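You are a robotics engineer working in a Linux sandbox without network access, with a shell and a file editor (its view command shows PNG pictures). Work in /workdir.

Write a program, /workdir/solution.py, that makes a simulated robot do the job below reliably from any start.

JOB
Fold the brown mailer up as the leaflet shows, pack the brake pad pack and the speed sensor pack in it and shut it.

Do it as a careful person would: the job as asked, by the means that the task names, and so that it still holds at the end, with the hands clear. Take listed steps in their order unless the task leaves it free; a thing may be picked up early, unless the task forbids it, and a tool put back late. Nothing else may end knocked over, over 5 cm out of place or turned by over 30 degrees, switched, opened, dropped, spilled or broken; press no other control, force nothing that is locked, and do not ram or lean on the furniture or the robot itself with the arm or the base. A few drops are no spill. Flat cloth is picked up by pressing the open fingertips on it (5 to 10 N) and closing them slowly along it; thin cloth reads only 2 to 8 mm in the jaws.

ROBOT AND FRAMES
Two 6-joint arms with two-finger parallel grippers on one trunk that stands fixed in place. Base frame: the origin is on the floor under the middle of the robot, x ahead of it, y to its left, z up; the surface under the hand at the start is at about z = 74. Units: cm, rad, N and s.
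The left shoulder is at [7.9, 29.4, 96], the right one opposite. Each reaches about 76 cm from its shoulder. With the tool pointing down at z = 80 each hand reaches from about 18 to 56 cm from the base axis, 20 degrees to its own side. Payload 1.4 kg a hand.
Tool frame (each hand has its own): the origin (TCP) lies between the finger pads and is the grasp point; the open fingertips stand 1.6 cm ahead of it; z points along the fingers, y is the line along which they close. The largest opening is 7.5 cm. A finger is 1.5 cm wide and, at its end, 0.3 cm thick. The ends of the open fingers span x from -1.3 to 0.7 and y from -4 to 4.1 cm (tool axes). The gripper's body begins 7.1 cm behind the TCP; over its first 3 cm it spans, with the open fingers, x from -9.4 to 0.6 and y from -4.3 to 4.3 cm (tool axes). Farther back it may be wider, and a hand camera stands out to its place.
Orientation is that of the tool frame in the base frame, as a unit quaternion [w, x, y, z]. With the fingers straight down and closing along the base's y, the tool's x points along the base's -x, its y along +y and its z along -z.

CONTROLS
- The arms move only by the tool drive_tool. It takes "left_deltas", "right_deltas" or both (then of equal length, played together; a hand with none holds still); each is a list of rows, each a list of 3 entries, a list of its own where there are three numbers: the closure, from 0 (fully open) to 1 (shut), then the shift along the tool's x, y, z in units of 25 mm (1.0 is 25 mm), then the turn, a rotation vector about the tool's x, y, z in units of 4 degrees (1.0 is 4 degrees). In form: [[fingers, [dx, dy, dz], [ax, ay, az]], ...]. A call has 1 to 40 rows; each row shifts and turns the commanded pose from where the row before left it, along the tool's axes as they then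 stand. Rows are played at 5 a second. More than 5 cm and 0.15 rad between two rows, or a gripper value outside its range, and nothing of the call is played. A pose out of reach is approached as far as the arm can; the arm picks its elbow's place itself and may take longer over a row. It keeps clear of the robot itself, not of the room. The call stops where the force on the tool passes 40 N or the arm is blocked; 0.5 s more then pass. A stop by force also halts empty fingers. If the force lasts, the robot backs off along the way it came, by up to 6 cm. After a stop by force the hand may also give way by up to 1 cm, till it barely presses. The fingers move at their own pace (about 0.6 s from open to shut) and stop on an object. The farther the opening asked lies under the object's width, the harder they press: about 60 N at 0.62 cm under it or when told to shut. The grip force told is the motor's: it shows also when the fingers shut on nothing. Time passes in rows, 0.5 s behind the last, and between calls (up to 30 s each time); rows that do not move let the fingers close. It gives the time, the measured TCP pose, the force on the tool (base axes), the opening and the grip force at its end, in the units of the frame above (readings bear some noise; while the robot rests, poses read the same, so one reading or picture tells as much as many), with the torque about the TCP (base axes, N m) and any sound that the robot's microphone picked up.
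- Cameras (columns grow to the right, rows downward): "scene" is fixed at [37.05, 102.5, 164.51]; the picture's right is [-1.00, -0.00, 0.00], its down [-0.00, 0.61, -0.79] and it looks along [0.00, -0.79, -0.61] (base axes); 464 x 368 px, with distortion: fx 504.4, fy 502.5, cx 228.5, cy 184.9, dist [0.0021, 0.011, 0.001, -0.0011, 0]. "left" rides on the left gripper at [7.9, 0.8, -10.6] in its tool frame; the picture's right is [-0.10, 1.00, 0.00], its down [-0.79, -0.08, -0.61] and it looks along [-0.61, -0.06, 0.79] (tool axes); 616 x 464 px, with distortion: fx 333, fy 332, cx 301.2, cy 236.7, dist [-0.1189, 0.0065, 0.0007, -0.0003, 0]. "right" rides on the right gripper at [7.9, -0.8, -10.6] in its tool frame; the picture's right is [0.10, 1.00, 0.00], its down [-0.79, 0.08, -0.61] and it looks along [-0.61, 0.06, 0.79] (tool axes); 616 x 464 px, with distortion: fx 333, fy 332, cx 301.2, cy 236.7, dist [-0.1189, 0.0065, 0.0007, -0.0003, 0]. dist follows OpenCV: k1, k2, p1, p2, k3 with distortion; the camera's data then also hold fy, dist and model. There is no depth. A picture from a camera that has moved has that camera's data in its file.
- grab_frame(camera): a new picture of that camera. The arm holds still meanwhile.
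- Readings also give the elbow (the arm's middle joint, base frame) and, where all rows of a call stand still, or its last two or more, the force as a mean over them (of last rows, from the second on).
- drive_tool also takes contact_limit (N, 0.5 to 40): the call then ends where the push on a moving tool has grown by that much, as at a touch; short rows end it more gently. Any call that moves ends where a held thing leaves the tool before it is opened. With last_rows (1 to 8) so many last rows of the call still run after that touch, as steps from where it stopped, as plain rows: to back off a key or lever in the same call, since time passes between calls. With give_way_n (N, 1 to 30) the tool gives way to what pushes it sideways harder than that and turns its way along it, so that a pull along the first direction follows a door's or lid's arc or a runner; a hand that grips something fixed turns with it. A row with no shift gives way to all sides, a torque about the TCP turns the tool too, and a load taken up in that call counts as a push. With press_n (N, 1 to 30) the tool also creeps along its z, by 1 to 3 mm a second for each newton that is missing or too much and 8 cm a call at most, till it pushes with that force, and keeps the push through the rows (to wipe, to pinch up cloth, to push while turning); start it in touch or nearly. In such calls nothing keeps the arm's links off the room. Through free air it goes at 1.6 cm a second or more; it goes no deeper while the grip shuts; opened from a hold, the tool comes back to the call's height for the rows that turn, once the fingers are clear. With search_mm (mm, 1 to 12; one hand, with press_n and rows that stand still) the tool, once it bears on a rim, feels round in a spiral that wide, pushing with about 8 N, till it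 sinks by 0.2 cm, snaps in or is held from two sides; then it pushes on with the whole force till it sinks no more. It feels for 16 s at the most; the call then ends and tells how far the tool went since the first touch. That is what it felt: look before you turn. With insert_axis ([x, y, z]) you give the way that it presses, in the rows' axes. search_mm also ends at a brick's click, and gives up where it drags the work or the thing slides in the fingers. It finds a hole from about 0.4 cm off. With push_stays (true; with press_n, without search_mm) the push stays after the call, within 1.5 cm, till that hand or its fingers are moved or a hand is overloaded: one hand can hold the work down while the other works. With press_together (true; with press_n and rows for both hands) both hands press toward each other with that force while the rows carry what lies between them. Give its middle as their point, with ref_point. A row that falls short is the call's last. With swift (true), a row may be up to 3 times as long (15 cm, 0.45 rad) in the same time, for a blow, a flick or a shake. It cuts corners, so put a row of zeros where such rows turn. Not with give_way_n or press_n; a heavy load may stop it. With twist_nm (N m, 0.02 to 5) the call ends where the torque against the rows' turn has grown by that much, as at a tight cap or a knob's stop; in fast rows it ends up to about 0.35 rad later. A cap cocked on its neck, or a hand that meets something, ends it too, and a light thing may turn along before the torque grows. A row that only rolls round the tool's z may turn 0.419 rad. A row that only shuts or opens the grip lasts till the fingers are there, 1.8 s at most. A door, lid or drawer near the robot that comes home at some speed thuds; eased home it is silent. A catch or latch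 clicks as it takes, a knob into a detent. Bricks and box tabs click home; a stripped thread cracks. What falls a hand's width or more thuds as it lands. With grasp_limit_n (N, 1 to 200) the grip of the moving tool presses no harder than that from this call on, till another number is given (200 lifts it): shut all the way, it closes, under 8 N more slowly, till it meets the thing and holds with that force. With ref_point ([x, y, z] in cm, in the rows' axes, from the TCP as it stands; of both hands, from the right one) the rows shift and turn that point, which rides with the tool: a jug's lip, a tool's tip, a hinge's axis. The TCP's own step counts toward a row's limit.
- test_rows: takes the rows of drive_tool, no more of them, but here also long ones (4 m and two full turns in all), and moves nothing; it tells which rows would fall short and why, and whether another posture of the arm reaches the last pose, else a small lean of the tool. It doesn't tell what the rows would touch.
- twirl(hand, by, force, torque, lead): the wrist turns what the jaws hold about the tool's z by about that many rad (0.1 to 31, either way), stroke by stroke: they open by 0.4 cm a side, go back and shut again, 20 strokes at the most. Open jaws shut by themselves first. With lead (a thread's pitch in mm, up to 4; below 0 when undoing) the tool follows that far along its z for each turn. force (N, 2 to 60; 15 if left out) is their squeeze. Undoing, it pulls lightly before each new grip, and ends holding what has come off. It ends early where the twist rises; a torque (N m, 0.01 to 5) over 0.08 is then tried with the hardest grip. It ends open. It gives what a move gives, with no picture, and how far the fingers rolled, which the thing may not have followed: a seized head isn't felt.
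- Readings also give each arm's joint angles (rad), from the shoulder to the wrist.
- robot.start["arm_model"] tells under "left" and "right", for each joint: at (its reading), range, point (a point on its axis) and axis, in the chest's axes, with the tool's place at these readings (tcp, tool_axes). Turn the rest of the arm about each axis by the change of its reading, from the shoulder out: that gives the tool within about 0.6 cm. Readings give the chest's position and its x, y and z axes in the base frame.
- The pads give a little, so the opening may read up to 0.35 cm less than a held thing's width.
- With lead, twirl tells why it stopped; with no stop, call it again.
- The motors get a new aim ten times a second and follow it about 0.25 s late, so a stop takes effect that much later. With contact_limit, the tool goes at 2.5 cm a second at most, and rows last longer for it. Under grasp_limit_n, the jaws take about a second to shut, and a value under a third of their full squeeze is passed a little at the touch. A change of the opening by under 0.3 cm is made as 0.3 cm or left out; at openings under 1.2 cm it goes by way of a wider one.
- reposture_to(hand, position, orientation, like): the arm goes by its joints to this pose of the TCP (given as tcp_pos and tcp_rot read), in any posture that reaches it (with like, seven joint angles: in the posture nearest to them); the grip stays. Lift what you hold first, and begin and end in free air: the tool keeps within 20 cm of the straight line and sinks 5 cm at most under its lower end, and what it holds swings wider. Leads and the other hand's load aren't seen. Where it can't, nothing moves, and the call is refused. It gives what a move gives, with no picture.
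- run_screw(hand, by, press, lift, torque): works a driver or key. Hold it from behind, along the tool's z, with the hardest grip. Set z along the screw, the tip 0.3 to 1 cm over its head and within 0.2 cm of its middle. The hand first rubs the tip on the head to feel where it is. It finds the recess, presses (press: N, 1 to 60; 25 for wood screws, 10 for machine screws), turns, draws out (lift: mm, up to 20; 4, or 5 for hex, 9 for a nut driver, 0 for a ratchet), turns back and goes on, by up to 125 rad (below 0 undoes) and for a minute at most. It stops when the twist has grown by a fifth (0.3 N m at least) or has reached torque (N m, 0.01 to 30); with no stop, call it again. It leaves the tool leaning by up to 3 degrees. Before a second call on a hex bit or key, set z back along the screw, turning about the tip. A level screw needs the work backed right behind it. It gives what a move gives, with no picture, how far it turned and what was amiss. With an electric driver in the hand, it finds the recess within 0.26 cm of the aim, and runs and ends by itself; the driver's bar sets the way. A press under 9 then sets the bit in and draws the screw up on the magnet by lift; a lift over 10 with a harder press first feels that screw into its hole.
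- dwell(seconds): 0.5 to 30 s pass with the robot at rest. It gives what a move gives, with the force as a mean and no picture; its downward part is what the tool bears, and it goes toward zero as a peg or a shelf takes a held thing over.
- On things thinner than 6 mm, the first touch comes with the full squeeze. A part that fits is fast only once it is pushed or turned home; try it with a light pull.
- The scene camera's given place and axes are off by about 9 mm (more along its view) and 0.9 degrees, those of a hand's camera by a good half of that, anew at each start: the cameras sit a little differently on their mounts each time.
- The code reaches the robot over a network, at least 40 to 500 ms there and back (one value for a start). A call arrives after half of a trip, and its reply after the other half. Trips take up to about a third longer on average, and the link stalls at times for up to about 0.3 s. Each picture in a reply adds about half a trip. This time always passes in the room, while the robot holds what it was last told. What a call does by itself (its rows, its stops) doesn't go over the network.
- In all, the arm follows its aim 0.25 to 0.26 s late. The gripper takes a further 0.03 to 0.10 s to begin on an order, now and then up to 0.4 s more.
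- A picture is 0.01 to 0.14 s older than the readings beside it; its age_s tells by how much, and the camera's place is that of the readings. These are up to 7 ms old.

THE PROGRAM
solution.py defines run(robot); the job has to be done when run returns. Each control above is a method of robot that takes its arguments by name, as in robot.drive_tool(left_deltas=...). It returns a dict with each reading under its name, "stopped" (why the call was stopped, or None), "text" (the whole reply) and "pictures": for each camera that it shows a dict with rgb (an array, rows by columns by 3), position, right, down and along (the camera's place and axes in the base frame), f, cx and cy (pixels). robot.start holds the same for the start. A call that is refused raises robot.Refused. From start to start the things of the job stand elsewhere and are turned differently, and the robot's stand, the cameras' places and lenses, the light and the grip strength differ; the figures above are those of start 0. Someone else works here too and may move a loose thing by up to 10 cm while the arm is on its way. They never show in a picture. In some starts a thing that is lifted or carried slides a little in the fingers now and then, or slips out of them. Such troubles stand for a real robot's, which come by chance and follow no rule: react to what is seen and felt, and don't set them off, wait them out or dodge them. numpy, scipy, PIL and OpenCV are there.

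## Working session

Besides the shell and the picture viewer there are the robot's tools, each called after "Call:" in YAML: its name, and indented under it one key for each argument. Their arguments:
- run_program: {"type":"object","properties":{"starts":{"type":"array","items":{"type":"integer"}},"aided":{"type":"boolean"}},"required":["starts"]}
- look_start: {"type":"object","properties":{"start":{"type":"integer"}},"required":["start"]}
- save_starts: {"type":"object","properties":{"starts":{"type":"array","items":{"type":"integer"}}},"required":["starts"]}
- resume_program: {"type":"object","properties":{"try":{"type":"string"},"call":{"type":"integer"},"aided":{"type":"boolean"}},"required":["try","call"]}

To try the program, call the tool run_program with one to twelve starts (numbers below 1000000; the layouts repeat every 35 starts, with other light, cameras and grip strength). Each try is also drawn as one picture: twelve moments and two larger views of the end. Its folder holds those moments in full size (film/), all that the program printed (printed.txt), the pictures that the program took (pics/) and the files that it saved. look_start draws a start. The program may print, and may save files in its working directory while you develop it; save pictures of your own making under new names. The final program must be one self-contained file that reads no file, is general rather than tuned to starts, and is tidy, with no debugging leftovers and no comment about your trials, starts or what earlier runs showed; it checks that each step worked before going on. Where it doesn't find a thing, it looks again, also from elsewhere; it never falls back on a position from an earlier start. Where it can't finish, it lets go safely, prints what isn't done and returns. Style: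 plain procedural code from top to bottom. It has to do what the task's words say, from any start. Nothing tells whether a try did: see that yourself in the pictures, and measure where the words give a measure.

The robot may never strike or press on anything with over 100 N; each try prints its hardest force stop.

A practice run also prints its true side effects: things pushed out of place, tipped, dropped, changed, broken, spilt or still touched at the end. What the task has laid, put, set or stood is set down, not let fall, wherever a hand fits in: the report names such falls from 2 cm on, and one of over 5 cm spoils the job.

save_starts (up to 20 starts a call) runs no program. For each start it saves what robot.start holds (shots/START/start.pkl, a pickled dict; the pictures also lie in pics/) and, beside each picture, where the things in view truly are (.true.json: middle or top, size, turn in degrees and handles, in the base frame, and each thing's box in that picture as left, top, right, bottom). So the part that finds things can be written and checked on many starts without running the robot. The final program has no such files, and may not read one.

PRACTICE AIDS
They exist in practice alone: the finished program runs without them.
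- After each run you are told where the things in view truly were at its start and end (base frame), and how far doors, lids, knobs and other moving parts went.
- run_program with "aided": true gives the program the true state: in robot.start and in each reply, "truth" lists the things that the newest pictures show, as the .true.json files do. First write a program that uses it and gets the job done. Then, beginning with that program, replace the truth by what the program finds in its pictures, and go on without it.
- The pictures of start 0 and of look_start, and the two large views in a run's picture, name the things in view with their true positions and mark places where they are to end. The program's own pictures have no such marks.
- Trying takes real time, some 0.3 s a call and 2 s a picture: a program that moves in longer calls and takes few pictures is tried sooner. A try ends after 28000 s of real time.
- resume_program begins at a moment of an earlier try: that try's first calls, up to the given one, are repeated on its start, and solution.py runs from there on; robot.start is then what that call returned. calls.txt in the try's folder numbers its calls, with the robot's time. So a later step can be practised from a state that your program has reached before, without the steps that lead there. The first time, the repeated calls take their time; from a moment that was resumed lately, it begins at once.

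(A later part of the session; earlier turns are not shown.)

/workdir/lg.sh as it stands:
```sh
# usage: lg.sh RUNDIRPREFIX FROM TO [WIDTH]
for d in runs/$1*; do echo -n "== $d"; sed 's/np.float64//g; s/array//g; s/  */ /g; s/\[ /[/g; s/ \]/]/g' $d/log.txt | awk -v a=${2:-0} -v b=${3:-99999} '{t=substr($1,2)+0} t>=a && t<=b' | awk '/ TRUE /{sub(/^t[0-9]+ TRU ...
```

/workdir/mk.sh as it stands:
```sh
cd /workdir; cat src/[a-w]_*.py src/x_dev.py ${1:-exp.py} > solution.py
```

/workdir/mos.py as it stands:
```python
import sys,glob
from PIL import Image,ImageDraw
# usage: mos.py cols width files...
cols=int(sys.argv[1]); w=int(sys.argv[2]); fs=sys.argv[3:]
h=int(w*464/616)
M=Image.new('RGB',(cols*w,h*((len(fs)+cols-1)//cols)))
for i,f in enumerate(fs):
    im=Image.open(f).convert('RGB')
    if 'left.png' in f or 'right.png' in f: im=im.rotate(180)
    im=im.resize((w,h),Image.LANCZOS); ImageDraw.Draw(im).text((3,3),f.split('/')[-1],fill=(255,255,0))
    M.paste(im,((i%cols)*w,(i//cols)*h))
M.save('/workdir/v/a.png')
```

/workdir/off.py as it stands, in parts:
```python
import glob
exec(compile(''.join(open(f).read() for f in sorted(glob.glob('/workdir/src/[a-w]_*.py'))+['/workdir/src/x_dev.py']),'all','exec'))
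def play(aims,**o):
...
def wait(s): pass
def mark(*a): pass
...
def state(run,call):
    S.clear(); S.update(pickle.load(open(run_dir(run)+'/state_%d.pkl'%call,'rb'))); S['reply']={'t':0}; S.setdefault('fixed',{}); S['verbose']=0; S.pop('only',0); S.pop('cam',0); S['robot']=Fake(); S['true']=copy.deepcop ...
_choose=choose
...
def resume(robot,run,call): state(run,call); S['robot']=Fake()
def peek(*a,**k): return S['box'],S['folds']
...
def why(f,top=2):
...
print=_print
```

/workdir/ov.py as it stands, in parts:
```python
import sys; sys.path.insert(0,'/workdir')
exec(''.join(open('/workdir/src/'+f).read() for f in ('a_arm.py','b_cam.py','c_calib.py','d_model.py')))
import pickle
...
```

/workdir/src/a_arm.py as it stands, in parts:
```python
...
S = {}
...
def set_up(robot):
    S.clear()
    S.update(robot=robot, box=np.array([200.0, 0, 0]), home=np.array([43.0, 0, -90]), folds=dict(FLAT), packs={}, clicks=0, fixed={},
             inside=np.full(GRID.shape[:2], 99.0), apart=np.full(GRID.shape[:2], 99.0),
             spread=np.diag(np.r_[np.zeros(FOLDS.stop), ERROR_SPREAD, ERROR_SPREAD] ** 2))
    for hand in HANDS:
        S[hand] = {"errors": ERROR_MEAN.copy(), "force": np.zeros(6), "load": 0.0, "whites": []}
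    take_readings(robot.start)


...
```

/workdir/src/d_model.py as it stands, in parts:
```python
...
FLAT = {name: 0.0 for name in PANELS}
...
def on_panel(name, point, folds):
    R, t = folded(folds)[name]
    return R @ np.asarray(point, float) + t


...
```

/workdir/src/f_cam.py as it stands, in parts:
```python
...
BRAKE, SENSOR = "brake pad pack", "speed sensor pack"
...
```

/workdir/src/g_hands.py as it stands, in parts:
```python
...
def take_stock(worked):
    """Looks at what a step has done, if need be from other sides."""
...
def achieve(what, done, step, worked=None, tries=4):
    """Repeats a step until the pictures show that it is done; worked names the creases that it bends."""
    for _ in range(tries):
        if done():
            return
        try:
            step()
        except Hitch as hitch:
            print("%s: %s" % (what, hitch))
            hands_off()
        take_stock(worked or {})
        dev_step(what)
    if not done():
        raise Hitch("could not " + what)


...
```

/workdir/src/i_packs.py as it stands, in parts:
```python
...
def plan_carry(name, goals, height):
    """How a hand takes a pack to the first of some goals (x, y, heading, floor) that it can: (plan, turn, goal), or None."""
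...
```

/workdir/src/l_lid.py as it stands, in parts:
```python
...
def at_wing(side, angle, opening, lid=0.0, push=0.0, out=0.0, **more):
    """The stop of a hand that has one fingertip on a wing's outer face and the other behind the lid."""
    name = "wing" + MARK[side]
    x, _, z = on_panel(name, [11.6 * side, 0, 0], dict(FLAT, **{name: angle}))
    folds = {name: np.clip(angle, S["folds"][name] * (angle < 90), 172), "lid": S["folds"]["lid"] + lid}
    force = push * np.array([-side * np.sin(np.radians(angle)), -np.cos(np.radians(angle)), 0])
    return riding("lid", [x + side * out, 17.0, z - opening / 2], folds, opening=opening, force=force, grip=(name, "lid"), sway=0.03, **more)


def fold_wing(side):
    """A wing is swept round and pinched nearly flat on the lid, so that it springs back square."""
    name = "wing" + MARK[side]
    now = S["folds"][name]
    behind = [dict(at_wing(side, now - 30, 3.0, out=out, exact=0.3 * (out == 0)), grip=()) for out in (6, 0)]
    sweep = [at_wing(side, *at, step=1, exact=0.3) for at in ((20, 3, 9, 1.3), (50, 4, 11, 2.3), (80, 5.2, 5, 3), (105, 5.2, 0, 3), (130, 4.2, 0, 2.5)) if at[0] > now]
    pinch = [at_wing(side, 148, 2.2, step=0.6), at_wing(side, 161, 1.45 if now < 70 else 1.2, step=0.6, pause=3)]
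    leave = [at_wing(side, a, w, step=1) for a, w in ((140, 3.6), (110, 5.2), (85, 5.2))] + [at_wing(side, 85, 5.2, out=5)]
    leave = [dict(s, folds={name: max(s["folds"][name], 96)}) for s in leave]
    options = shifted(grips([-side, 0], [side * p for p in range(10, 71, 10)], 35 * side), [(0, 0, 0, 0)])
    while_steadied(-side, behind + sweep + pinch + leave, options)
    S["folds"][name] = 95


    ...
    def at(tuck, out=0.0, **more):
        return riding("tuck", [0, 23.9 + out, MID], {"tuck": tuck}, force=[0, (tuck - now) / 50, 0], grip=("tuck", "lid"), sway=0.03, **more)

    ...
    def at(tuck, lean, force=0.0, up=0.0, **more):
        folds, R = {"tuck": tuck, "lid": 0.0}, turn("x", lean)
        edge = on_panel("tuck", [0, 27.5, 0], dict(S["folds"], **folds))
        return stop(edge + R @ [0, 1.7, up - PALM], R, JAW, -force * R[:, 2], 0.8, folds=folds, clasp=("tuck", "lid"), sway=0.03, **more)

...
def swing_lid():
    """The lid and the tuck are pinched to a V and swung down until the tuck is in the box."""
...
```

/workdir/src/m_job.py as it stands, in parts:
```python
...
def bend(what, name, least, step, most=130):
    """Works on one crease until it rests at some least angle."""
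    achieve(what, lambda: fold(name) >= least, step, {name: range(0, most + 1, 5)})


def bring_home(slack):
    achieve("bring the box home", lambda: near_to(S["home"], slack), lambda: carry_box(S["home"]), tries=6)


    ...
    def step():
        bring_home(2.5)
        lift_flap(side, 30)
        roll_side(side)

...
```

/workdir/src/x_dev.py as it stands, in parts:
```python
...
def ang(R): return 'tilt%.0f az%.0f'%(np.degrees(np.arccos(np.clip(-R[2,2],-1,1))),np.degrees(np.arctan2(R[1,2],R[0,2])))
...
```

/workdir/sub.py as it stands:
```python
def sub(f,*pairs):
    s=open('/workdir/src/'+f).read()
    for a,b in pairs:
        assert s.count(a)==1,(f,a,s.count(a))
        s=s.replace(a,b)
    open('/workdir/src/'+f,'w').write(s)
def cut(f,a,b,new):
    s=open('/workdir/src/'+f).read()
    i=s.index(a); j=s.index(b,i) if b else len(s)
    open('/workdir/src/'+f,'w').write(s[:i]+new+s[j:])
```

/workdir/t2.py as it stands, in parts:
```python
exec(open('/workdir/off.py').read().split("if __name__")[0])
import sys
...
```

Call:
resume_program:
  try: "102_start3"
  call: 647
  aided: true

```text
start 3: the program ran to its end; ended at 1331 s after 61 calls; force stops 0; side effects: none; picture: runs/103_start3/film.png
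truly, at the start (base frame, cm): brown mailer middle [45.9, -7.3, 74.1], turned 99.0 degrees; brake pad pack middle [37.6, 42.4, 74.8], turned -130.0 degrees; brown mailer inside top [45.5, -7.4, 74.3], turned 99.0 degrees; speed sensor pack middle [32.6, -32.7, 74.8], turned -109.0 degrees; brown mailer lid middle [29.2, -10.0, 74.1], turned to -0.0 degrees (shut 90.0, open 0.0); brown mailer left lid wing middle [30.7, -20.2, 74.1], turned to 0.0 degrees (shut 90.0, open 0.0); brown mailer back wall middle [37.4, -8.7, 74.1], turned to -0.0 degrees (shut 90.0, open 0.0); brown mailer tuck flap middle [21.2, -11.3, 74.1], turned to -0.0 degrees (shut 90.0, open 0.0); brown mailer left back ear middle [39.4, -20.0, 74.1], turned to 0.0 degrees (shut 90.0, open 0.0); brown mailer right lid wing middle [27.5, 0.2, 74.1], turned to 0.0 degrees (shut 90.0, open 0.0); brown mailer right back ear middle [35.8, 2.7, 74.1], turned to 0.0 degrees (shut 90.0, open 0.0); brown mailer left outer wall middle [47.8, -19.4, 74.1], turned to -0.0 degrees (shut 90.0, open 0.0); brown mailer left wall top middle [48.3, -22.6, 74.1], turned to 0.0 degrees (shut 90.0, open 0.0); brown mailer left inner wall middle [48.8, -25.8, 74.1], turned to 0.0 degrees (shut 90.0, open 0.0); brown mailer right outer wall middle [44.0, 4.8, 74.1], turned to -0.0 degrees (shut 90.0, open 0.0); brown mailer front wall middle [54.3, -6.0, 74.1], turned to 0.0 degrees (shut 90.0, open 0.0)
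truly, at the end (base frame, cm): brown mailer middle [41.6, 0.8, 74.1], turned -88.0 degrees; brake pad pack middle [40.7, 3.9, 75.1], turned -178.0 degrees; brown mailer inside top [42.0, 0.8, 74.3], turned -88.0 degrees; speed sensor pack middle [40.6, -2.7, 75.1], turned -178.0 degrees; brown mailer right lid wing middle [46.6, -9.2, 85.5], turned to 28.2 degrees (shut 90.0, open 0.0); brown mailer left lid wing middle [44.9, 8.8, 85.5], turned to 96.1 degrees (shut 90.0, open 0.0); brown mailer right wall top middle [41.9, -8.3, 80.0], turned to 79.8 degrees (shut 90.0, open 0.0); brown mailer left wall top middle [41.3, 9.8, 80.0], turned to 83.3 degrees (shut 90.0, open 0.0); brown mailer right outer wall middle [41.9, -8.6, 77.1], turned to 89.6 degrees (shut 90.0, open 0.0); brown mailer left outer wall middle [41.3, 10.1, 77.1], turned to 89.6 degrees (shut 90.0, open 0.0); brown mailer right front ear middle [38.8, -8.4, 76.9], turned to 89.5 degrees (shut 90.0, open 0.0); brown mailer left front ear middle [38.2, 9.7, 76.9], turned to 89.5 degrees (shut 90.0, open 0.0); brown mailer right inner wall middle [41.9, -7.9, 77.2], turned to 99.3 degrees (shut 90.0, open 0.0); brown mailer tuck flap middle [45.0, 0.9, 92.0], turned to 64.1 degrees (shut 90.0, open 0.0); brown mailer left inner wall middle [41.3, 9.4, 77.2], turned to 95.9 degrees (shut 90.0, open 0.0); brown mailer left back ear middle [44.5, 9.9, 76.9], turned to 89.5 degrees (shut 90.0, open 0.0)
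truly, parts that move: brown mailer lid turns from 90 (shut) to 0 (open) degrees: -0 at the start, -3.3 to 7.6 on the way, -0.1 at the end; brown mailer left lid wing turns from 90 (shut) to 0 (open) degrees: 0 at the start, 0 to 164.5 on the way, 96.1 at the end; brown mailer back wall turns from 90 (shut) to 0 (open) degrees: -0 at the start, -0 to 91.3 on the way, 90 at the end; brown mailer tuck flap turns from 90 (shut) to 0 (open) degrees: -0 at the start, -0 to 64.7 on the way, 64.1 at the end; brown mailer left back ear turns from 90 (shut) to 0 (open) degrees: 0 at the start, 0 to 89.5 on the way, 89.5 at the end; brown mailer right lid wing turns from 90 (shut) to 0 (open) degrees: 0 at the start, 0 to 63.5 on the way, 28.2 at the end; brown mailer right back ear turns from 90 (shut) to 0 (open) degrees: 0 at the start, 0 to 89.5 on the way, 89.5 at the end; brown mailer left outer wall turns from 90 (shut) to 0 (open) degrees: -0 at the start, -0 to 89.6 on the way, 89.6 at the end
```

```bash
cd /workdir; sh lg.sh 103 0 9999 190 | sed 's/ F \[[^]]*\]//'; ls runs/103_start3/pics | grep png | tr '\n' ' '; python3 mos.py 4 390 $(ls runs/103_start3/pics/*_right.png | sed -n 3,6p) $(ls runs/103_start3/pics/*_scene.png | sed -n 2,5p)
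```

```text
== runs/103_start3
t1268 plan right 1.00 [0. 0. 0.] tilt90 az-140 | [-4. 0. 0.] tilt90 az50
t1280 obs652 lr 0.90 [41.8 -0.1 -90.6] err[0.3 -0.7 -1.2] 
t1290 obs661 r 0.84 [41.8 -0. -88.7] err[0.2 -0.7 -0.5] 
t1293 [11.6 7. 11.5] r tip [11.4 7.1 11.6] op 3.05 0.0
t1294 [10.5 4.1 11.3] r tip [10.1 2.9 10.5] op 4.03 0.1 => [41.6 0.7 -88.3] front=90 back?=91 tuck?=61 fe+=90 be+=90 wing+=38 outer+=90 top+=80 inner+=99 fe-=90 be-=90 wing-
t1296 [8.9 4.5 11.4] r tip [7.9 3.8 11.3] op 5.23 0.1 => [41.6 0.7 -88.3] tuck=64
t1300 [7.5 5. 11.5] r tip [7.1 5.3 11.8] op 5.23 0.1 => [41.6 0.7 -88.3] wing-=96
t1305 [6.1 5.1 11.5] r tip [6.1 5.1 11.5] op 4.22 0.1 => [41.6 0.7 -88.3] wing+=32 wing-?=93
t1306 [5.4 4.9 11.5] r tip [5.4 4.9 11.6] op 2.21 0.7 => [41.6 0.7 -88.1] back=90 wing+=27
t1310 [5. 5.2 11.5] r tip [5.2 5.4 11.5] op 1.54 0.8 => [41.6 0.8 -88.1] wing+=17
t1312 [5.7 5.2 11.5] r tip [5.5 4.8 11.2] op 3.58 0.1 => [41.6 0.8 -88.1] wing+=28
t1313 [7.2 5.1 11.5] r tip [7. 4.8 11.2] op 5.16 0.0 => [41.6 0.8 -88.1] 
t1314 [8.6 4.9 11.5] r tip [8.5 4.5 11.1] op 5.16 0.0 => [41.6 0.8 -88.2] 
t1316 [13.6 4.9 11.5] r tip [13.7 4.8 11.1] op 5.16 0.0 => [41.6 0.8 -88.2] tuck?=61 wing-=96
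t1331 obs708 lr 0.92 [42. 0.1 -89.3] err[0.4 -0.6 -1.1] wing+=25/28 wing-=92/96 tuck=61/64 
706_right.png 711_left.png 712_right.png 721_right.png 725_right.png 726_scene.png 728_right.png 729_scene.png 735_right.png 736_scene.png 742_right.png 743_scene.png 745_right.png 746_scene.png 748_right.png 749_scene.png 751_right.png 752_scene.png 754_right.png 755_scene.png 757_right.png 758_scene.png 760_right.png 761_scene.png 767_left.png 768_right.png 
```

View /workdir/v/a.png

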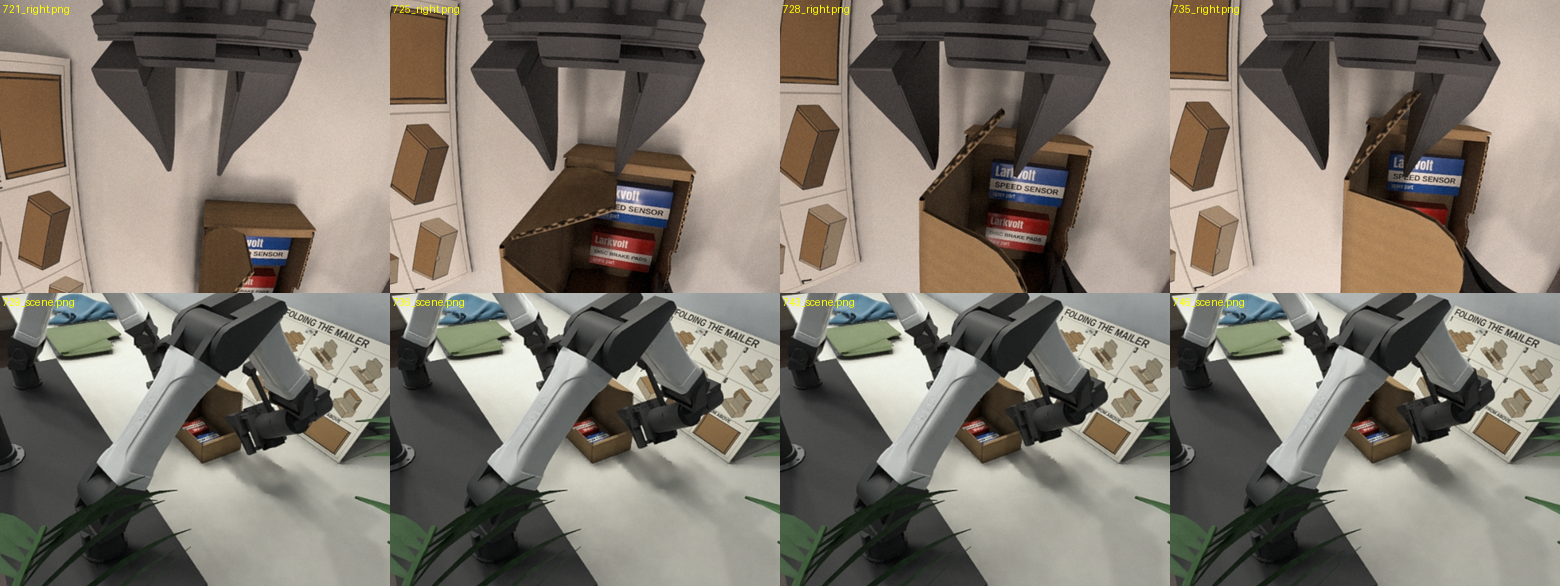

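```bash
cd /workdir; cat > t.py <<'E'
exec(open('/workdir/sub.py').read())
sub('l_lid.py',('''    x, _, z = on_panel(name, [11.6 * side, 0, 0], dict(FLAT, **{name: angle}))
''','''    x, _, z = on_panel(name, [side * np.interp(angle, (0, 40, 100, 140), (11.4, 10.9, 10.9, 11.6)), 0, 0], dict(FLAT, **{name: angle}))
'''),('((20, 3, 9, 1.3), (50, 4, 11, 2.3), (80, 5.2, 5, 3), (105, 5.2, 0, 3), (130, 4.2, 0, 2.5))','((20, 3, 7, 0.7), (50, 4, 6, 1), (80, 4.6, 2, 2), (105, 4.6, 0, 3), (130, 4.2, 0, 2.5))'),
('1.45 if now < 70 else 1.2','1.35 if now < 70 else 1.2'))
exec(open('/workdir/off.py').read())
for side in (-1,1):
    state('098_start3',577)
    why(lambda: fold_wing(side),1)
E
python3 t.py | cut -c1-150; cat > exp.py <<'E'
def run(robot):
    resume(robot,'098_start3',577)
    S.update(verbose=2,cam=('scene','left'),only='left')
    bend("fold a wing", "wing-", 84, lambda: fold_wing(-1))
    S.update(verbose=2,cam=('scene','right'),only='right')
    bend("fold a wing", "wing+", 84, lambda: fold_wing(1))
    S.update(verbose=0); S.pop('only')
    bring_home(2.0); mark('wings')
    S.update(verbose=3,cam=('scene','right','left'))
    swing_lid(); S['verbose']=0; take_stock({"lid":range(0,96,5)}); mark('swung')
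    wait(20); peek('a',('left','right'))
E
sh mk.sh
```

```text
 left 0.76 tilt90 az-30 | 1:0.8 wing-/fing; 7:joint1.0 q[ 0.3 -1.   1.9]; 8:joint0.9 q[ 0.3 -1.   1.9]
 other:
 right 1.39 tilt90 az140 | 0:1.4 tuck/arm; 1:1.4 tuck/arm; 2:1.4 tuck/arm; 3:1.4 tuck/arm; 4:1.4 tuck/arm; 5:1.4 tuck/arm; 6:1.4 tuck/arm; 7:1.4 tuck/
 right 1.06 tilt90 az-140 | 5:joint1.3 q[ 0.5  0.9 -1.8]; 6:joint1.1 q[ 0.5  0.8 -1.9]; 7:joint1.1 q[ 0.5  0.8 -1.9]; 8:joint1.2 q[ 0.5  0.9 -1.8]
 other:
 left 1.41 tilt90 az40 | 0:1.4 tuck/arm; 1:1.4 tuck/arm; 2:1.4 tuck/arm; 3:1.4 tuck/arm; 4:1.4 tuck/arm; 5:1.4 tuck/arm; 6:1.4 tuck/arm; 7:1.4 tuck/ar
```

Call:
resume_program:
  try: "098_start3"
  call: 577
  aided: true

```text
start 3: the program crashed; ended at 1420 s after 251 calls; force stops 0; side effects: none; picture: runs/104_start3/film.png
truly, at the start (base frame, cm): brown mailer middle [45.9, -7.3, 74.1], turned 99.0 degrees; brake pad pack middle [37.6, 42.4, 74.8], turned -130.0 degrees; brown mailer inside top [45.5, -7.4, 74.3], turned 99.0 degrees; speed sensor pack middle [32.6, -32.7, 74.8], turned -109.0 degrees; brown mailer lid middle [29.2, -10.0, 74.1], turned to -0.0 degrees (shut 90.0, open 0.0); brown mailer left lid wing middle [30.7, -20.2, 74.1], turned to 0.0 degrees (shut 90.0, open 0.0); brown mailer back wall middle [37.4, -8.7, 74.1], turned to -0.0 degrees (shut 90.0, open 0.0); brown mailer tuck flap middle [21.2, -11.3, 74.1], turned to -0.0 degrees (shut 90.0, open 0.0); brown mailer left back ear middle [39.4, -20.0, 74.1], turned to 0.0 degrees (shut 90.0, open 0.0); brown mailer right lid wing middle [27.5, 0.2, 74.1], turned to 0.0 degrees (shut 90.0, open 0.0); brown mailer right back ear middle [35.8, 2.7, 74.1], turned to 0.0 degrees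 (shut 90.0, open 0.0); brown mailer left outer wall middle [47.8, -19.4, 74.1], turned to -0.0 degrees (shut 90.0, open 0.0); brown mailer left wall top middle [48.3, -22.6, 74.1], turned to 0.0 degrees (shut 90.0, open 0.0); brown mailer left inner wall middle [48.8, -25.8, 74.1], turned to 0.0 degrees (shut 90.0, open 0.0); brown mailer right outer wall middle [44.0, 4.8, 74.1], turned to -0.0 degrees (shut 90.0, open 0.0); brown mailer front wall middle [54.3, -6.0, 74.1], turned to 0.0 degrees (shut 90.0, open 0.0)
truly, at the end (base frame, cm): brown mailer middle [41.2, 0.6, 74.1], turned -88.0 degrees; brake pad pack middle [40.4, 3.7, 75.1], turned -178.0 degrees; brown mailer inside top [41.6, 0.6, 74.3], turned -88.0 degrees; speed sensor pack middle [40.2, -2.9, 75.1], turned -178.0 degrees; brown mailer right lid wing middle [45.5, -9.2, 85.5], turned to 35.1 degrees (shut 90.0, open 0.0); brown mailer left lid wing middle [45.8, 11.0, 85.5], turned to 6.6 degrees (shut 90.0, open 0.0); brown mailer right wall top middle [41.5, -8.4, 80.0], turned to 80.1 degrees (shut 90.0, open 0.0); brown mailer left wall top middle [40.9, 9.6, 80.0], turned to 83.3 degrees (shut 90.0, open 0.0); brown mailer right outer wall middle [41.5, -8.8, 77.1], turned to 89.6 degrees (shut 90.0, open 0.0); brown mailer right front ear middle [38.3, -8.5, 76.9], turned to 89.5 degrees (shut 90.0, open 0.0); brown mailer tuck flap middle [43.7, 0.7, 91.9], turned to 62.8 degrees (shut 90.0, open 0.0); brown mailer right inner wall middle [41.4, -8.1, 77.2], turned to 99.1 degrees (shut 90.0, open 0.0); brown mailer left outer wall middle [40.9, 9.9, 77.1], turned to 89.6 degrees (shut 90.0, open 0.0); brown mailer left front ear middle [37.7, 9.5, 76.9], turned to 89.5 degrees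 (shut 90.0, open 0.0); brown mailer left inner wall middle [40.9, 9.2, 77.2], turned to 96.0 degrees (shut 90.0, open 0.0); brown mailer lid middle [46.4, 0.7, 85.4], turned to 2.4 degrees (shut 90.0, open 0.0)
truly, parts that move: brown mailer lid turns from 90 (shut) to 0 (open) degrees: -0 at the start, -0 to 14.9 on the way, 2.4 at the end; brown mailer left lid wing turns from 90 (shut) to 0 (open) degrees: 0 at the start, 0 to 18.7 on the way, 6.6 at the end; brown mailer back wall turns from 90 (shut) to 0 (open) degrees: -0 at the start, -0 to 91.3 on the way, 91.1 at the end; brown mailer tuck flap turns from 90 (shut) to 0 (open) degrees: -0 at the start, -0 to 64.7 on the way, 62.8 at the end; brown mailer left back ear turns from 90 (shut) to 0 (open) degrees: 0 at the start, 0 to 89.5 on the way, 89.5 at the end; brown mailer right lid wing turns from 90 (shut) to 0 (open) degrees: 0 at the start, 0 to 37.4 on the way, 35.1 at the end; brown mailer right back ear turns from 90 (shut) to 0 (open) degrees: 0 at the start, 0 to 89.5 on the way, 89.5 at the end; brown mailer left outer wall turns from 90 (shut) to 0 (open) degrees: -0 at the start, -0 to 89.6 on the way, 89.6 at the end
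Traceback (most recent call last):
  File "solution.py", line 2122, in run
    bend("fold a wing", "wing-", 84, lambda: fold_wing(-1))
    ~~~~^^^^^^^^^^^^^^^^^^^^^^^^^^^^^^^^^^^^^^^^^^^^^^^^^^^
  File "solution.py", line 1905, in bend
    achieve(what, lambda: fold(name) >= least, step, {name: range(0, most + 1, 5)})
    ~~~~~~~^^^^^^^^^^^^^^^^^^^^^^^^^^^^^^^^^^^^^^^^^^^^^^^^^^^^^^^^^^^^^^^^^^^^^^^^
  File "solution.py", line 1094, in achieve
    raise Hitch("could not " + what)
<run_path>.Hitch: could not fold a wing
```

```bash
cd /workdir; sh lg.sh 104 0 9999 170 | sed 's/ F \[[^]]*\]//; s/=> \[[^]]*\]/=>/' | grep -v obs
```

```text
== runs/104_start3
t1143 plan left 0.76 [0. 0. 0.] tilt90 az-30 | [2. 0. 0.] tilt90 az110
t1169 [-10.9 8.8 11.6] l tip [-11. 8.7 11.3] op 3.02 0.1
t1171 [-11. 5.5 11.5] l tip [-11. 5.6 11.3] op 3.0 0.0 => front=91 back=91 lid?=11 tuck?=63 fe+=90 be+?=90 wing+?=34 outer+=90 top+=80
t1172 [-10.1 5. 11.5] l tip [-10.9 5.8 11.4] op 3.96 0.0 => wing-=12
t1174 [-8.8 5. 11.5] l tip [-9.4 6.2 11.9] op 4.66 0.1 => 
t1175 [-7.6 5.1 11.5] l tip [-8.4 6.4 12.2] op 4.66 0.1 => wing-=14
t1177 [-6.2 5.1 11.5] l tip [-7. 6.6 12.3] op 4.34 0.2 => wing-=17
t1179 [-5.4 4.7 11.5] l tip [-6.6 5.9 11.8] op 2.21 0.1 => 
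t1183 [-5. 5. 11.5] l tip [-6. 5.6 11.5] op 1.37 0.1 => lid=9
t1185 [-5.7 5.1 11.5] l tip [-6.1 6.1 11.6] op 3.6 0.1 => back?=93 lid=12 tuck=64
t1186 [-7.4 5.4 11.5] l tip [-7.5 6.3 12.] op 5.16 0.0 => back=91 tuck?=63 wing-=13
t1187 [-8.6 5.5 11.5] l tip [-8.7 6.2 12.1] op 5.16 0.0 => lid=10
t1189 [-13.6 5.5 11.5] l tip [-13.8 5.8 11.8] op 5.18 0.2 => lid?=2 wing-=6
t1209 plan left 0.88 [0. 0. 0.] tilt90 az-30 | [4. 0. 0.] tilt90 az130
t1238 [-11.1 8.3 11.7] l tip [-11. 8.2 11.5] op 3.02 0.1
t1239 [-11. 5.3 11.5] l tip [-11. 5.3 11.8] op 3.0 0.0 => lid?=10 wing+=37 wing-=13
t1244 [-10.1 4.8 11.4] l tip [-10.2 4.9 11.5] op 3.96 0.0 => back?=93 lid=14 wing-=19
t1245 [-8.8 4.8 11.4] l tip [-9.8 5.6 11.7] op 4.58 0.0 => lid=11
t1247 [-7.6 4.9 11.5] l tip [-8.5 6. 12.1] op 4.58 0.1 => back=91 wing-=13
t1248 [-6.2 4.9 11.5] l tip [-6.9 6.2 12.3] op 4.27 0.1 => back?=93 wing-=16
t1250 [-5.4 4.5 11.4] l tip [-6.5 5.5 11.7] op 2.11 0.0 => back=91
t1254 [-5. 4.8 11.5] l tip [-6. 5.3 11.5] op 1.39 0.1 => 
t1256 [-5.7 4.8 11.5] l tip [-6.1 5.9 11.7] op 3.55 0.1 => 
t1257 [-7.4 5.2 11.5] l tip [-7.5 6.1 12.1] op 5.14 0.0 => back?=93 wing-=13
t1258 [-8.6 5.3 11.5] l tip [-8.7 6. 12.1] op 5.14 0.1 => back=91 lid=9
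t1260 [-13.6 5.3 11.5] l tip [-14. 5.6 11.6] op 5.16 0.0 => wing-=7
t1275 plan left 1.00 [0. 0. 0.] tilt90 az-40 | [4. 0. 0.] tilt90 az130
t1304 [-11.1 8.2 11.7] l tip [-11.3 8.4 11.7] op 2.98 0.1
t1307 [-11. 5.3 11.5] l tip [-11.2 5.5 11.6] op 2.95 0.0 => lid=6 wing+?=35 wing-=14
t1310 [-10.1 4.8 11.4] l tip [-10.1 5. 11.6] op 3.91 0.0 => lid=12 wing+=37 wing-=17
t1312 [-8.8 4.8 11.4] l tip [-9.4 5.8 11.9] op 4.56 0.1 => lid=10 wing-=14
t1313 [-7.6 4.9 11.5] l tip [-7.6 6. 12.5] op 4.56 0.0 => back?=93
t1315 [-6.2 4.9 11.5] l tip [-6.8 6. 12.2] op 4.25 0.1 => 
t1316 [-5.4 4.5 11.4] l tip [-6.1 5.1 11.5] op 2.21 0.1 => back=91 lid=13 wing+?=35
t1321 [-5. 4.8 11.5] l tip [-5.6 5.5 11.7] op 1.37 0.1 => lid=10 wing-=12
t1322 [-5.7 4.8 11.5] l tip [-5.7 5.6 11.8] op 3.53 0.1 => lid=13 wing-=14
t1324 [-7.4 5.2 11.5] l tip [-7.5 6.1 12.2] op 5.21 0.1 => back?=93 lid=11
t1325 [-8.6 5.3 11.5] l tip [-8.8 6.1 12.1] op 5.21 0.1 => back=91 lid=10 wing-=11
t1326 [-13.6 5.3 11.5] l tip [-13.9 5.5 11.6] op 5.23 0.1 => wing-=7
t1347 plan left 0.96 [0. 0. 0.] tilt90 az-40 | [4. 0. 0.] tilt90 az130
t1379 [-11.1 8.2 11.7] l tip [-11. 8.3 11.8] op 3.05 0.0
t1382 [-11. 5.3 11.5] l tip [-11.1 5.4 11.6] op 3.02 0.0 => lid?=10 wing-=16
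t1384 [-10.1 4.8 11.4] l tip [-11. 5.7 11.5] op 3.98 0.0 => wing-=18
t1385 [-8.8 4.8 11.4] l tip [-9.7 6.1 12.] op 4.63 0.0 => lid=12 wing-=15
t1387 [-7.6 4.9 11.5] l tip [-8.1 6.4 12.4] op 4.63 0.1 => back?=93 wing-=13
t1388 [-6.2 4.9 11.5] l tip [-7.3 6.4 12.4] op 4.32 0.0 => 
t1390 [-5.4 4.5 11.4] l tip [-6.2 5.9 12.] op 2.14 0.1 => lid=13
t1394 [-5. 4.8 11.5] l tip [-5.8 5.7 11.8] op 1.32 0.1 => back=91 wing+?=33
t1396 [-5.7 4.8 11.5] l tip [-6. 6. 11.9] op 3.6 0.1 => lid=15 wing+=36
t1397 [-7.4 5.2 11.5] l tip [-7.4 6.2 12.3] op 5.14 0.0 => 
t1398 [-8.6 5.3 11.5] l tip [-8.9 6.2 12.2] op 5.16 0.0 => lid=11 wing-=11
t1400 [-13.6 5.3 11.5] l tip [-13.8 5.6 11.7] op 5.16 0.4 => lid=2 wing-=7
```

```bash
cd /workdir; cat > t.py <<'E'
exec(open('/workdir/sub.py').read())
sub('l_lid.py',('''[side * np.interp(angle, (0, 40, 100, 140), (11.4, 10.9, 10.9, 11.6)), 0, 0]''','''[11.6 * side, 0, 0]'''),
('''    sweep = [at_wing(side, *at, step=1, exact=0.3) for at in ((20, 3, 7, 0.7), (50, 4, 6, 1), (80, 4.6, 2, 2), (105, 4.6, 0, 3), (130, 4.2, 0, 2.5)) if at[0] > now]
''','''    stiff = max(1 - now / 80, 0) * (1, 0.75, 1.2)[S["attempt"] % 3]
    sweep = [at_wing(side, angle, opening, stiff * lid, stiff * push, step=0.6, exact=0.25, mend=2.5) for angle, opening, lid, push in (
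        (20, 3, 11, 1), (38, 3.6, 15, 1.3), (56, 4.4, 14, 1.5), (80, 5.2, 7, 2), (105, 5.2, 0, 3), (130, 4.2, 0, 3)) if angle > now + 5]
'''))
sub('g_hands.py',('''    for _ in range(tries):
        if done():
            return
        try:
            step()
''','''    for attempt in range(tries):
        if done():
            return
        try:
            S["attempt"] = attempt
            step()
'''))
sub('a_arm.py',('clicks=0, fixed={},','clicks=0, fixed={}, attempt=0,'))
sub('x_dev.py',("S.setdefault('fixed',{});","S.setdefault('fixed',{}); S['attempt']=0;"))
s=open('/workdir/off.py').read().replace("S.setdefault('fixed',{});","S.setdefault('fixed',{}); S['attempt']=0;"); open('/workdir/off.py','w').write(s)
exec(open('/workdir/off.py').read())
for side in (-1,1):
    state('098_start3',577)
    why(lambda: fold_wing(side),1)
E
python3 t.py | cut -c1-150; sh mk.sh
```

```text
 left 0.88 tilt90 az-30 | 1:1.0 wing-/fing; 8:joint1.0 q[ 0.3 -1.   1.9]; 9:joint0.9 q[ 0.3 -1.   1.9]; 10:joint1.1 q[ 0.3 -1.   1.9]
 other:
 right 1.39 tilt90 az140 | 0:1.4 tuck/arm; 1:1.4 tuck/arm; 2:1.4 tuck/arm; 3:1.4 tuck/arm; 4:1.4 tuck/arm; 5:1.4 tuck/arm; 6:1.4 tuck/arm; 7:1.4 tuck/
 right 1.06 tilt90 az-140 | 5:joint1.3 q[ 0.5  0.9 -1.8]; 6:joint1.1 q[ 0.5  0.8 -1.9]; 7:joint1.1 q[ 0.5  0.8 -1.9]; 8:joint1.2 q[ 0.5  0.9 -1.8]
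 other:
 left 1.41 tilt90 az40 | 0:1.4 tuck/arm; 1:1.4 tuck/arm; 2:1.4 tuck/arm; 3:1.4 tuck/arm; 4:1.4 tuck/arm; 5:1.4 tuck/arm; 6:1.4 tuck/arm; 7:1.4 tuck/ar
```

Call:
resume_program:
  try: "098_start3"
  call: 577
  aided: true

```text
start 3: the program ran to its end; ended at 1382 s after 233 calls; force stops 0; side effects: none; picture: runs/105_start3/film.png
truly, at the start (base frame, cm): brown mailer middle [45.9, -7.3, 74.1], turned 99.0 degrees; brake pad pack middle [37.6, 42.4, 74.8], turned -130.0 degrees; brown mailer inside top [45.5, -7.4, 74.3], turned 99.0 degrees; speed sensor pack middle [32.6, -32.7, 74.8], turned -109.0 degrees; brown mailer lid middle [29.2, -10.0, 74.1], turned to -0.0 degrees (shut 90.0, open 0.0); brown mailer left lid wing middle [30.7, -20.2, 74.1], turned to 0.0 degrees (shut 90.0, open 0.0); brown mailer back wall middle [37.4, -8.7, 74.1], turned to -0.0 degrees (shut 90.0, open 0.0); brown mailer tuck flap middle [21.2, -11.3, 74.1], turned to -0.0 degrees (shut 90.0, open 0.0); brown mailer left back ear middle [39.4, -20.0, 74.1], turned to 0.0 degrees (shut 90.0, open 0.0); brown mailer right lid wing middle [27.5, 0.2, 74.1], turned to 0.0 degrees (shut 90.0, open 0.0); brown mailer right back ear middle [35.8, 2.7, 74.1], turned to 0.0 degrees (shut 90.0, open 0.0); brown mailer left outer wall middle [47.8, -19.4, 74.1], turned to -0.0 degrees (shut 90.0, open 0.0); brown mailer left wall top middle [48.3, -22.6, 74.1], turned to 0.0 degrees (shut 90.0, open 0.0); brown mailer left inner wall middle [48.8, -25.8, 74.1], turned to 0.0 degrees (shut 90.0, open 0.0); brown mailer right outer wall middle [44.0, 4.8, 74.1], turned to -0.0 degrees (shut 90.0, open 0.0); brown mailer front wall middle [54.3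, -6.0, 74.1], turned to 0.0 degrees (shut 90.0, open 0.0)
truly, at the end (base frame, cm): speed sensor pack middle [41.8, -3.2, 75.1], turned -178.0 degrees; brown mailer right wall top middle [43.3, -8.5, 80.0], turned to 79.8 degrees (shut 90.0, open 0.0); brown mailer left wall top middle [42.5, 9.5, 80.0], turned to 83.3 degrees (shut 90.0, open 0.0); brown mailer right lid wing middle [43.0, -7.6, 78.5], turned to 92.7 degrees (shut 90.0, open 0.0); brown mailer right outer wall middle [43.3, -8.8, 77.1], turned to 89.6 degrees (shut 90.0, open 0.0); brown mailer left lid wing middle [42.3, 8.6, 78.5], turned to 91.3 degrees (shut 90.0, open 0.0); brown mailer left outer wall middle [42.5, 9.9, 77.1], turned to 89.6 degrees (shut 90.0, open 0.0); brown mailer lid middle [43.0, 0.5, 80.6], turned to 82.5 degrees (shut 90.0, open 0.0); brown mailer tuck flap middle [37.6, 0.3, 78.6], turned to 96.2 degrees (shut 90.0, open 0.0); brown mailer front wall middle [37.2, 0.3, 77.0], turned to 89.4 degrees (shut 90.0, open 0.0); brown mailer back wall middle [48.5, 0.7, 77.1], turned to 91.0 degrees (shut 90.0, open 0.0)
truly, parts that move: brown mailer lid turns from 90 (shut) to 0 (open) degrees: -0 at the start, -3.3 to 82.6 on the way, 82.5 at the end; brown mailer left lid wing turns from 90 (shut) to 0 (open) degrees: 0 at the start, 0 to 160.3 on the way, 91.3 at the end; brown mailer back wall turns from 90 (shut) to 0 (open) degrees: -0 at the start, -0 to 91.3 on the way, 91 at the end; brown mailer tuck flap turns from 90 (shut) to 0 (open) degrees: -0 at the start, -0 to 125.9 on the way, 96.2 at the end; brown mailer left back ear turns from 90 (shut) to 0 (open) degrees: 0 at the start, 0 to 89.5 on the way, 89.5 at the end; brown mailer right lid wing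 turns from 90 (shut) to 0 (open) degrees: 0 at the start, 0 to 162.4 on the way, 92.7 at the end; brown mailer right back ear turns from 90 (shut) to 0 (open) degrees: 0 at the start, 0 to 89.5 on the way, 89.5 at the end; brown mailer left outer wall turns from 90 (shut) to 0 (open) degrees: -0 at the start, -0 to 89.6 on the way, 89.6 at the end
```

```bash
cd /workdir; sh lg.sh 105 0 9999 170 | sed 's/ F \[[^]]*\]//; s/ op [0-9.]* [0-9.]*//' | grep -v obs | awk 'NR<70'
```

```text
== runs/105_start3
t1143 plan left 0.88 [0. 0. 0.] tilt90 az-30 | [4. 0. 0.] tilt90 az130
t1170 [-11.1 8.9 11.6] l tip [-11.1 8.8 11.5]
t1172 [-11.4 5. 11.5] l tip [-11.4 5.2 11.5] => [41.3 0.5 -89.3] front=91 back=91 lid?=11 tuck?=63 fe+=90 be+?=90 wing+=37 outer+=90 top+=80
t1176 [-11. 4. 11.2] l tip [-10.9 3.9 11.2] => [41.3 0.6 -89.1] wing-=39
t1181 [-10.2 3.7 11.2] l tip [-10.2 3.9 11.4] => [41.3 0.5 -89.] lid=3 wing+?=34 wing-=62
t1186 [-8.9 4.2 11.3] l tip [-8.9 4.4 11.2] => [41.4 0.5 -89.3] wing-=83
t1188 [-7.5 4.8 11.5] l tip [-7.4 4.8 11.7] => [41.4 0.5 -89.4] front=90 tuck=64 wing-=111
t1191 [-6.1 5. 11.5] l tip [-6. 5.1 11.5] => [41.5 0.4 -89.6] back?=89 wing-=132
t1192 [-5.4 4.7 11.5] l tip [-6.1 4.8 11.1] => [41.5 0.4 -89.6] wing-=142
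t1197 [-5. 5. 11.5] l tip [-5.8 5.2 11.1] => [41.5 0.4 -89.7] wing-=160
t1198 [-5.7 5.1 11.5] l tip [-5.7 4.9 11.3] => [41.5 0.4 -89.9] wing-=136
t1199 [-7.2 4.9 11.5] l tip [-7.5 5.1 11.6] => [41.5 0.4 -89.8] wing-=108
t1200 [-8.6 4.8 11.5] l tip [-8.8 4.8 11.5] => [41.5 0.4 -89.8] wing-=92
t1202 [-13.6 4.8 11.5] l tip [-13.9 4.9 11.6] => [41.5 0.4 -89.7] tuck?=63
t1222 plan right 1.00 [0. 0. 0.] tilt90 az-140 | [-4. 0. 0.] tilt90 az50
t1248 [11.6 7.1 11.5] r tip [11.5 7.1 11.5]
t1251 [10.2 4.4 11.4] r tip [10.2 4.5 11.4] => [41.6 0.6 -88.8] back?=91 lid=3 wing+=65
t1255 [8.9 4.6 11.4] r tip [8.8 4.4 11.5] => [41.7 0.6 -88.5] wing+=88
t1260 [7.5 5. 11.5] r tip [7.4 5.2 12.] => [41.7 0.7 -88.4] lid=-2 tuck=64 wing+=109 wing-?=88
t1265 [6.1 5.1 11.5] r tip [6.1 4.8 11.2] => [41.7 0.7 -88.3] wing+=128
t1266 [5.4 4.9 11.5] r tip [5.9 4.9 11.] => [41.7 0.7 -88.3] wing+=147
t1270 [5. 5.1 11.5] r tip [5.6 5.2 11.2] => [41.7 0.8 -87.9] wing+=162
t1272 [5.7 5.2 11.5] r tip [5.7 5. 11.5] => [41.8 0.8 -87.9] wing+=138
t1273 [7.2 5.1 11.5] r tip [7.1 4.9 11.3] => [41.8 0.8 -87.9] wing+=112 wing-=91
t1274 [8.6 4.9 11.5] r tip [8.5 4.6 11.3] => [41.8 0.8 -88.] wing+=93
t1276 [13.6 4.9 11.5] r tip [13.6 4.9 11.2] => [41.8 0.8 -88.] tuck?=61
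t1291 plan left 0.63 [0. 0. 0.] tilt10 az0 
t1303 [-0. 5.2 19.7] l tip [-0.3 4.6 21.6] => [41.8 0.8 -88.] tuck=70
t1305 [-0. 3.2 17.1] l tip [-0.9 3.3 17.2] => [41.8 0.8 -88.] lid=2 tuck=94
t1308 [-0. 2.2 15.] l tip [-0. 2.2 14.9] => [42. 0.4 -88.2] lid=7 tuck=116
t1310 [-0. 1.5 14.7] l tip [0. 2. 15.] => [42. 0.3 -88.7] lid=12 tuck=120
t1315 [-0. -0.5 13.3] l tip [-0.2 -0.3 13.6] => [41.8 0.5 -87.3] lid=27
t1321 [-0. -2. 11.8] l tip [0. -2. 11.8] => [42. 0.4 -87.1] lid=43 tuck=122
t1325 [-0. -3. 10.2] l tip [0.2 -2.8 10.2] => [42.4 0.4 -86.8] lid=55 tuck=116
t1329 [0. -3.5 8.9] l tip [0.2 -3.4 9.1] => [43.1 0.5 -87.4] lid=64 tuck=104
t1333 [-0. -3.7 8.] l tip [0. -3.6 8.2] => [43.2 0.5 -87.6] lid=70
t1338 [0. -4. 7.6] l tip [0.2 -3.4 8.3] => [43.2 0.5 -87.5] lid=68
t1341 [-0. -5.2 7.1] l tip [0.1 -4. 7.3] => [43.2 0.5 -87.5] lid=75 tuck=101
t1344 [0. -6.2 6.4] l tip [-0.1 -5. 6.2] => [43. 0.5 -87.8] lid=82 tuck=96
t1346 [-0. -6.3 5.8] l tip [0. -5.2 6.5] => [42.9 0.5 -87.8] 
t1348 [0. -6.3 5.6] l tip [-0.1 -5.1 6.5] => [43. 0.5 -87.8] 
t1350 [0. -6.3 6.1] l tip [0. -5.1 6.5] => [42.9 0.5 -87.8] 
t1352 [0. -6.3 13.1] l tip [0.1 -5.9 13.2] => [42.9 0.5 -87.5] 
```

```bash
cd /workdir; sh lg.sh 092_start3 880 1043 210 | grep -v "^t[0-9]* obs.*err.*fe" | cut -c1-210; sh lg.sh 092_start1 1130 1240 210 | grep -E "slid|pack|plan"
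```

```text
== runs/092_start3
t882 obs433 l 0.83 [42.2 -0.3 -90.3] err[0.6 -0.8 -1.6] 
t923 STOP row 8 (left hand): the held thing left the tool 
t923 HEARD click, click
t949 DONE fold_sides front=89 back=90 lid=2 fe+=90 be+=90 wing+=39 outer+=90 top+=82 inner+=98 fe-=90 be-=90 wing-=2 outer-=90 top-=82 inner-=98 M477
t949 plan left 0.49 [0. 0. 0.] tilt32 az90 
t956 pack brake (([39. , 42.2, 73.9]), 49, (1.7), (0.12)) ([37.6, 42.4, 74.8], -130.0)
t977 obs493 lr 0.89 [42.3 -0.8 -92.] err[0.5 -0.6 -1.1] 
t977 slid [-0.1 0.4 -0.1] {'at': ([42.4, 2.3, 82.9]), 'yaw': (-0.5402255110578943), 'size': ([7.5, 4.8, 1.7]), 'miss': (0.0867086012679394)}
t996 pack brake (([41.7, 3.2, 73.8]), -3, (1.7), (0.51)) ([41.1, 2.9, 75.1], 179.0)
t996 obs507 lr 0.92 [42.3 -0.8 -91.9] err[0.6 -0.5 -0.9]  M507
t996 plan right 0.73 [0. 0. 0.] tilt32 az90 
t1002 pack speed (([41. , -42.4, 74.]), -18, (1.7), (0.08)) ([40.7, -41.5, 74.8], 162.0)
t1023 obs522 rl 0.91 [42.3 -1. -91.6] err[0.5 -0.7 -0.6] 
t1023 slid [-0.3 0.7 -0.4] {'at': ([42.4, -3.9, 81.4]), 'yaw': (1.1423981464188497), 'size': ([8.5, 4.5, 1.7]), 'miss': (0.15452666051292654)}
t1042 pack speed (([41.1, -5. , 73.7]), -4, (1.7), (0.57)) ([40.5, -3.6, 75.1], 179.0)
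t1042 obs536 lr 0.88 [42.3 -0.8 -92.1] err[0.6 -0.6 -1.] wing+=34/38  M536
t1042 DONE pack_both front=89 back=90 fe+=90 be+=90 wing+=34 outer+=90 top+=82 inner+=98 fe-=90 be-=90 outer-=90 top-=82 inner-=98 M536
t1042 plan left 0.84 [0. 0. 0.] tilt90 az-30 | [4. 0. 0.] tilt90 az110
t1182 plan left 0.49 [0. 0. 0.] tilt32 az90 
t1190 pack brake (([40.1, 42.2, 73.9]), 19, (1.7), (0.14)) ([39.6, 42.0, 74.8], 20.0)
t1215 slid [-0. 0.3 -0.1] {'at': ([42.1, 2. , 82.7]), 'yaw': (-1.166576132710915), 'size': ([7.5, 4.8, 1.7]), 'miss': (0.05036237287217301)}
t1236 pack brake (([42. , 3.5, 73.8]), -3, (1.7), (0.53)) ([41.7, 2.5, 75.1], -1.0)
t1236 plan right 0.73 [0. 0. 0.] tilt32 az90 
```

```bash
cd /workdir; cat > t.py <<'E'
exec(open('/workdir/off.py').read())
for run,call in (('092_start3',477),('092_start1',465)):
  for name,side in ((BRAKE,-1),(SENSOR,1)):
    out=[]
    for y in (-0.4,0.1,0.4,0.7,1.0):
        state(run,call)
        c=plan_carry(name,[np.array([2.95*side,y,90,0.3])],9)
        out.append('%.1f: %s'%(y,'%.2f %s'%(c[0]['score'],ang(c[0]['axes'])) if c else None))
    print(run,name[:5],S['folds']['lid'].round(),out)
E
python3 t.py
```

```text
092_start3 brake 2.0 ['-0.4: 0.49 tilt32 az90', '0.1: 0.31 tilt32 az90', '0.4: 0.31 tilt35 az90', '0.7: None', '1.0: None']
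092_start3 speed 2.0 ['-0.4: 0.73 tilt32 az90', '0.1: 0.56 tilt35 az90', '0.4: 0.56 tilt35 az90', '0.7: 0.39 tilt38 az90', '1.0: 0.31 tilt38 az90']
092_start1 brake 2.0 ['-0.4: 0.49 tilt32 az90', '0.1: 0.31 tilt35 az90', '0.4: 0.31 tilt35 az90', '0.7: None', '1.0: None']
092_start1 speed 2.0 ['-0.4: 0.73 tilt32 az90', '0.1: 0.56 tilt35 az90', '0.4: 0.48 tilt35 az90', '0.7: 0.39 tilt38 az90', '1.0: 0.23 tilt40 az90']
```

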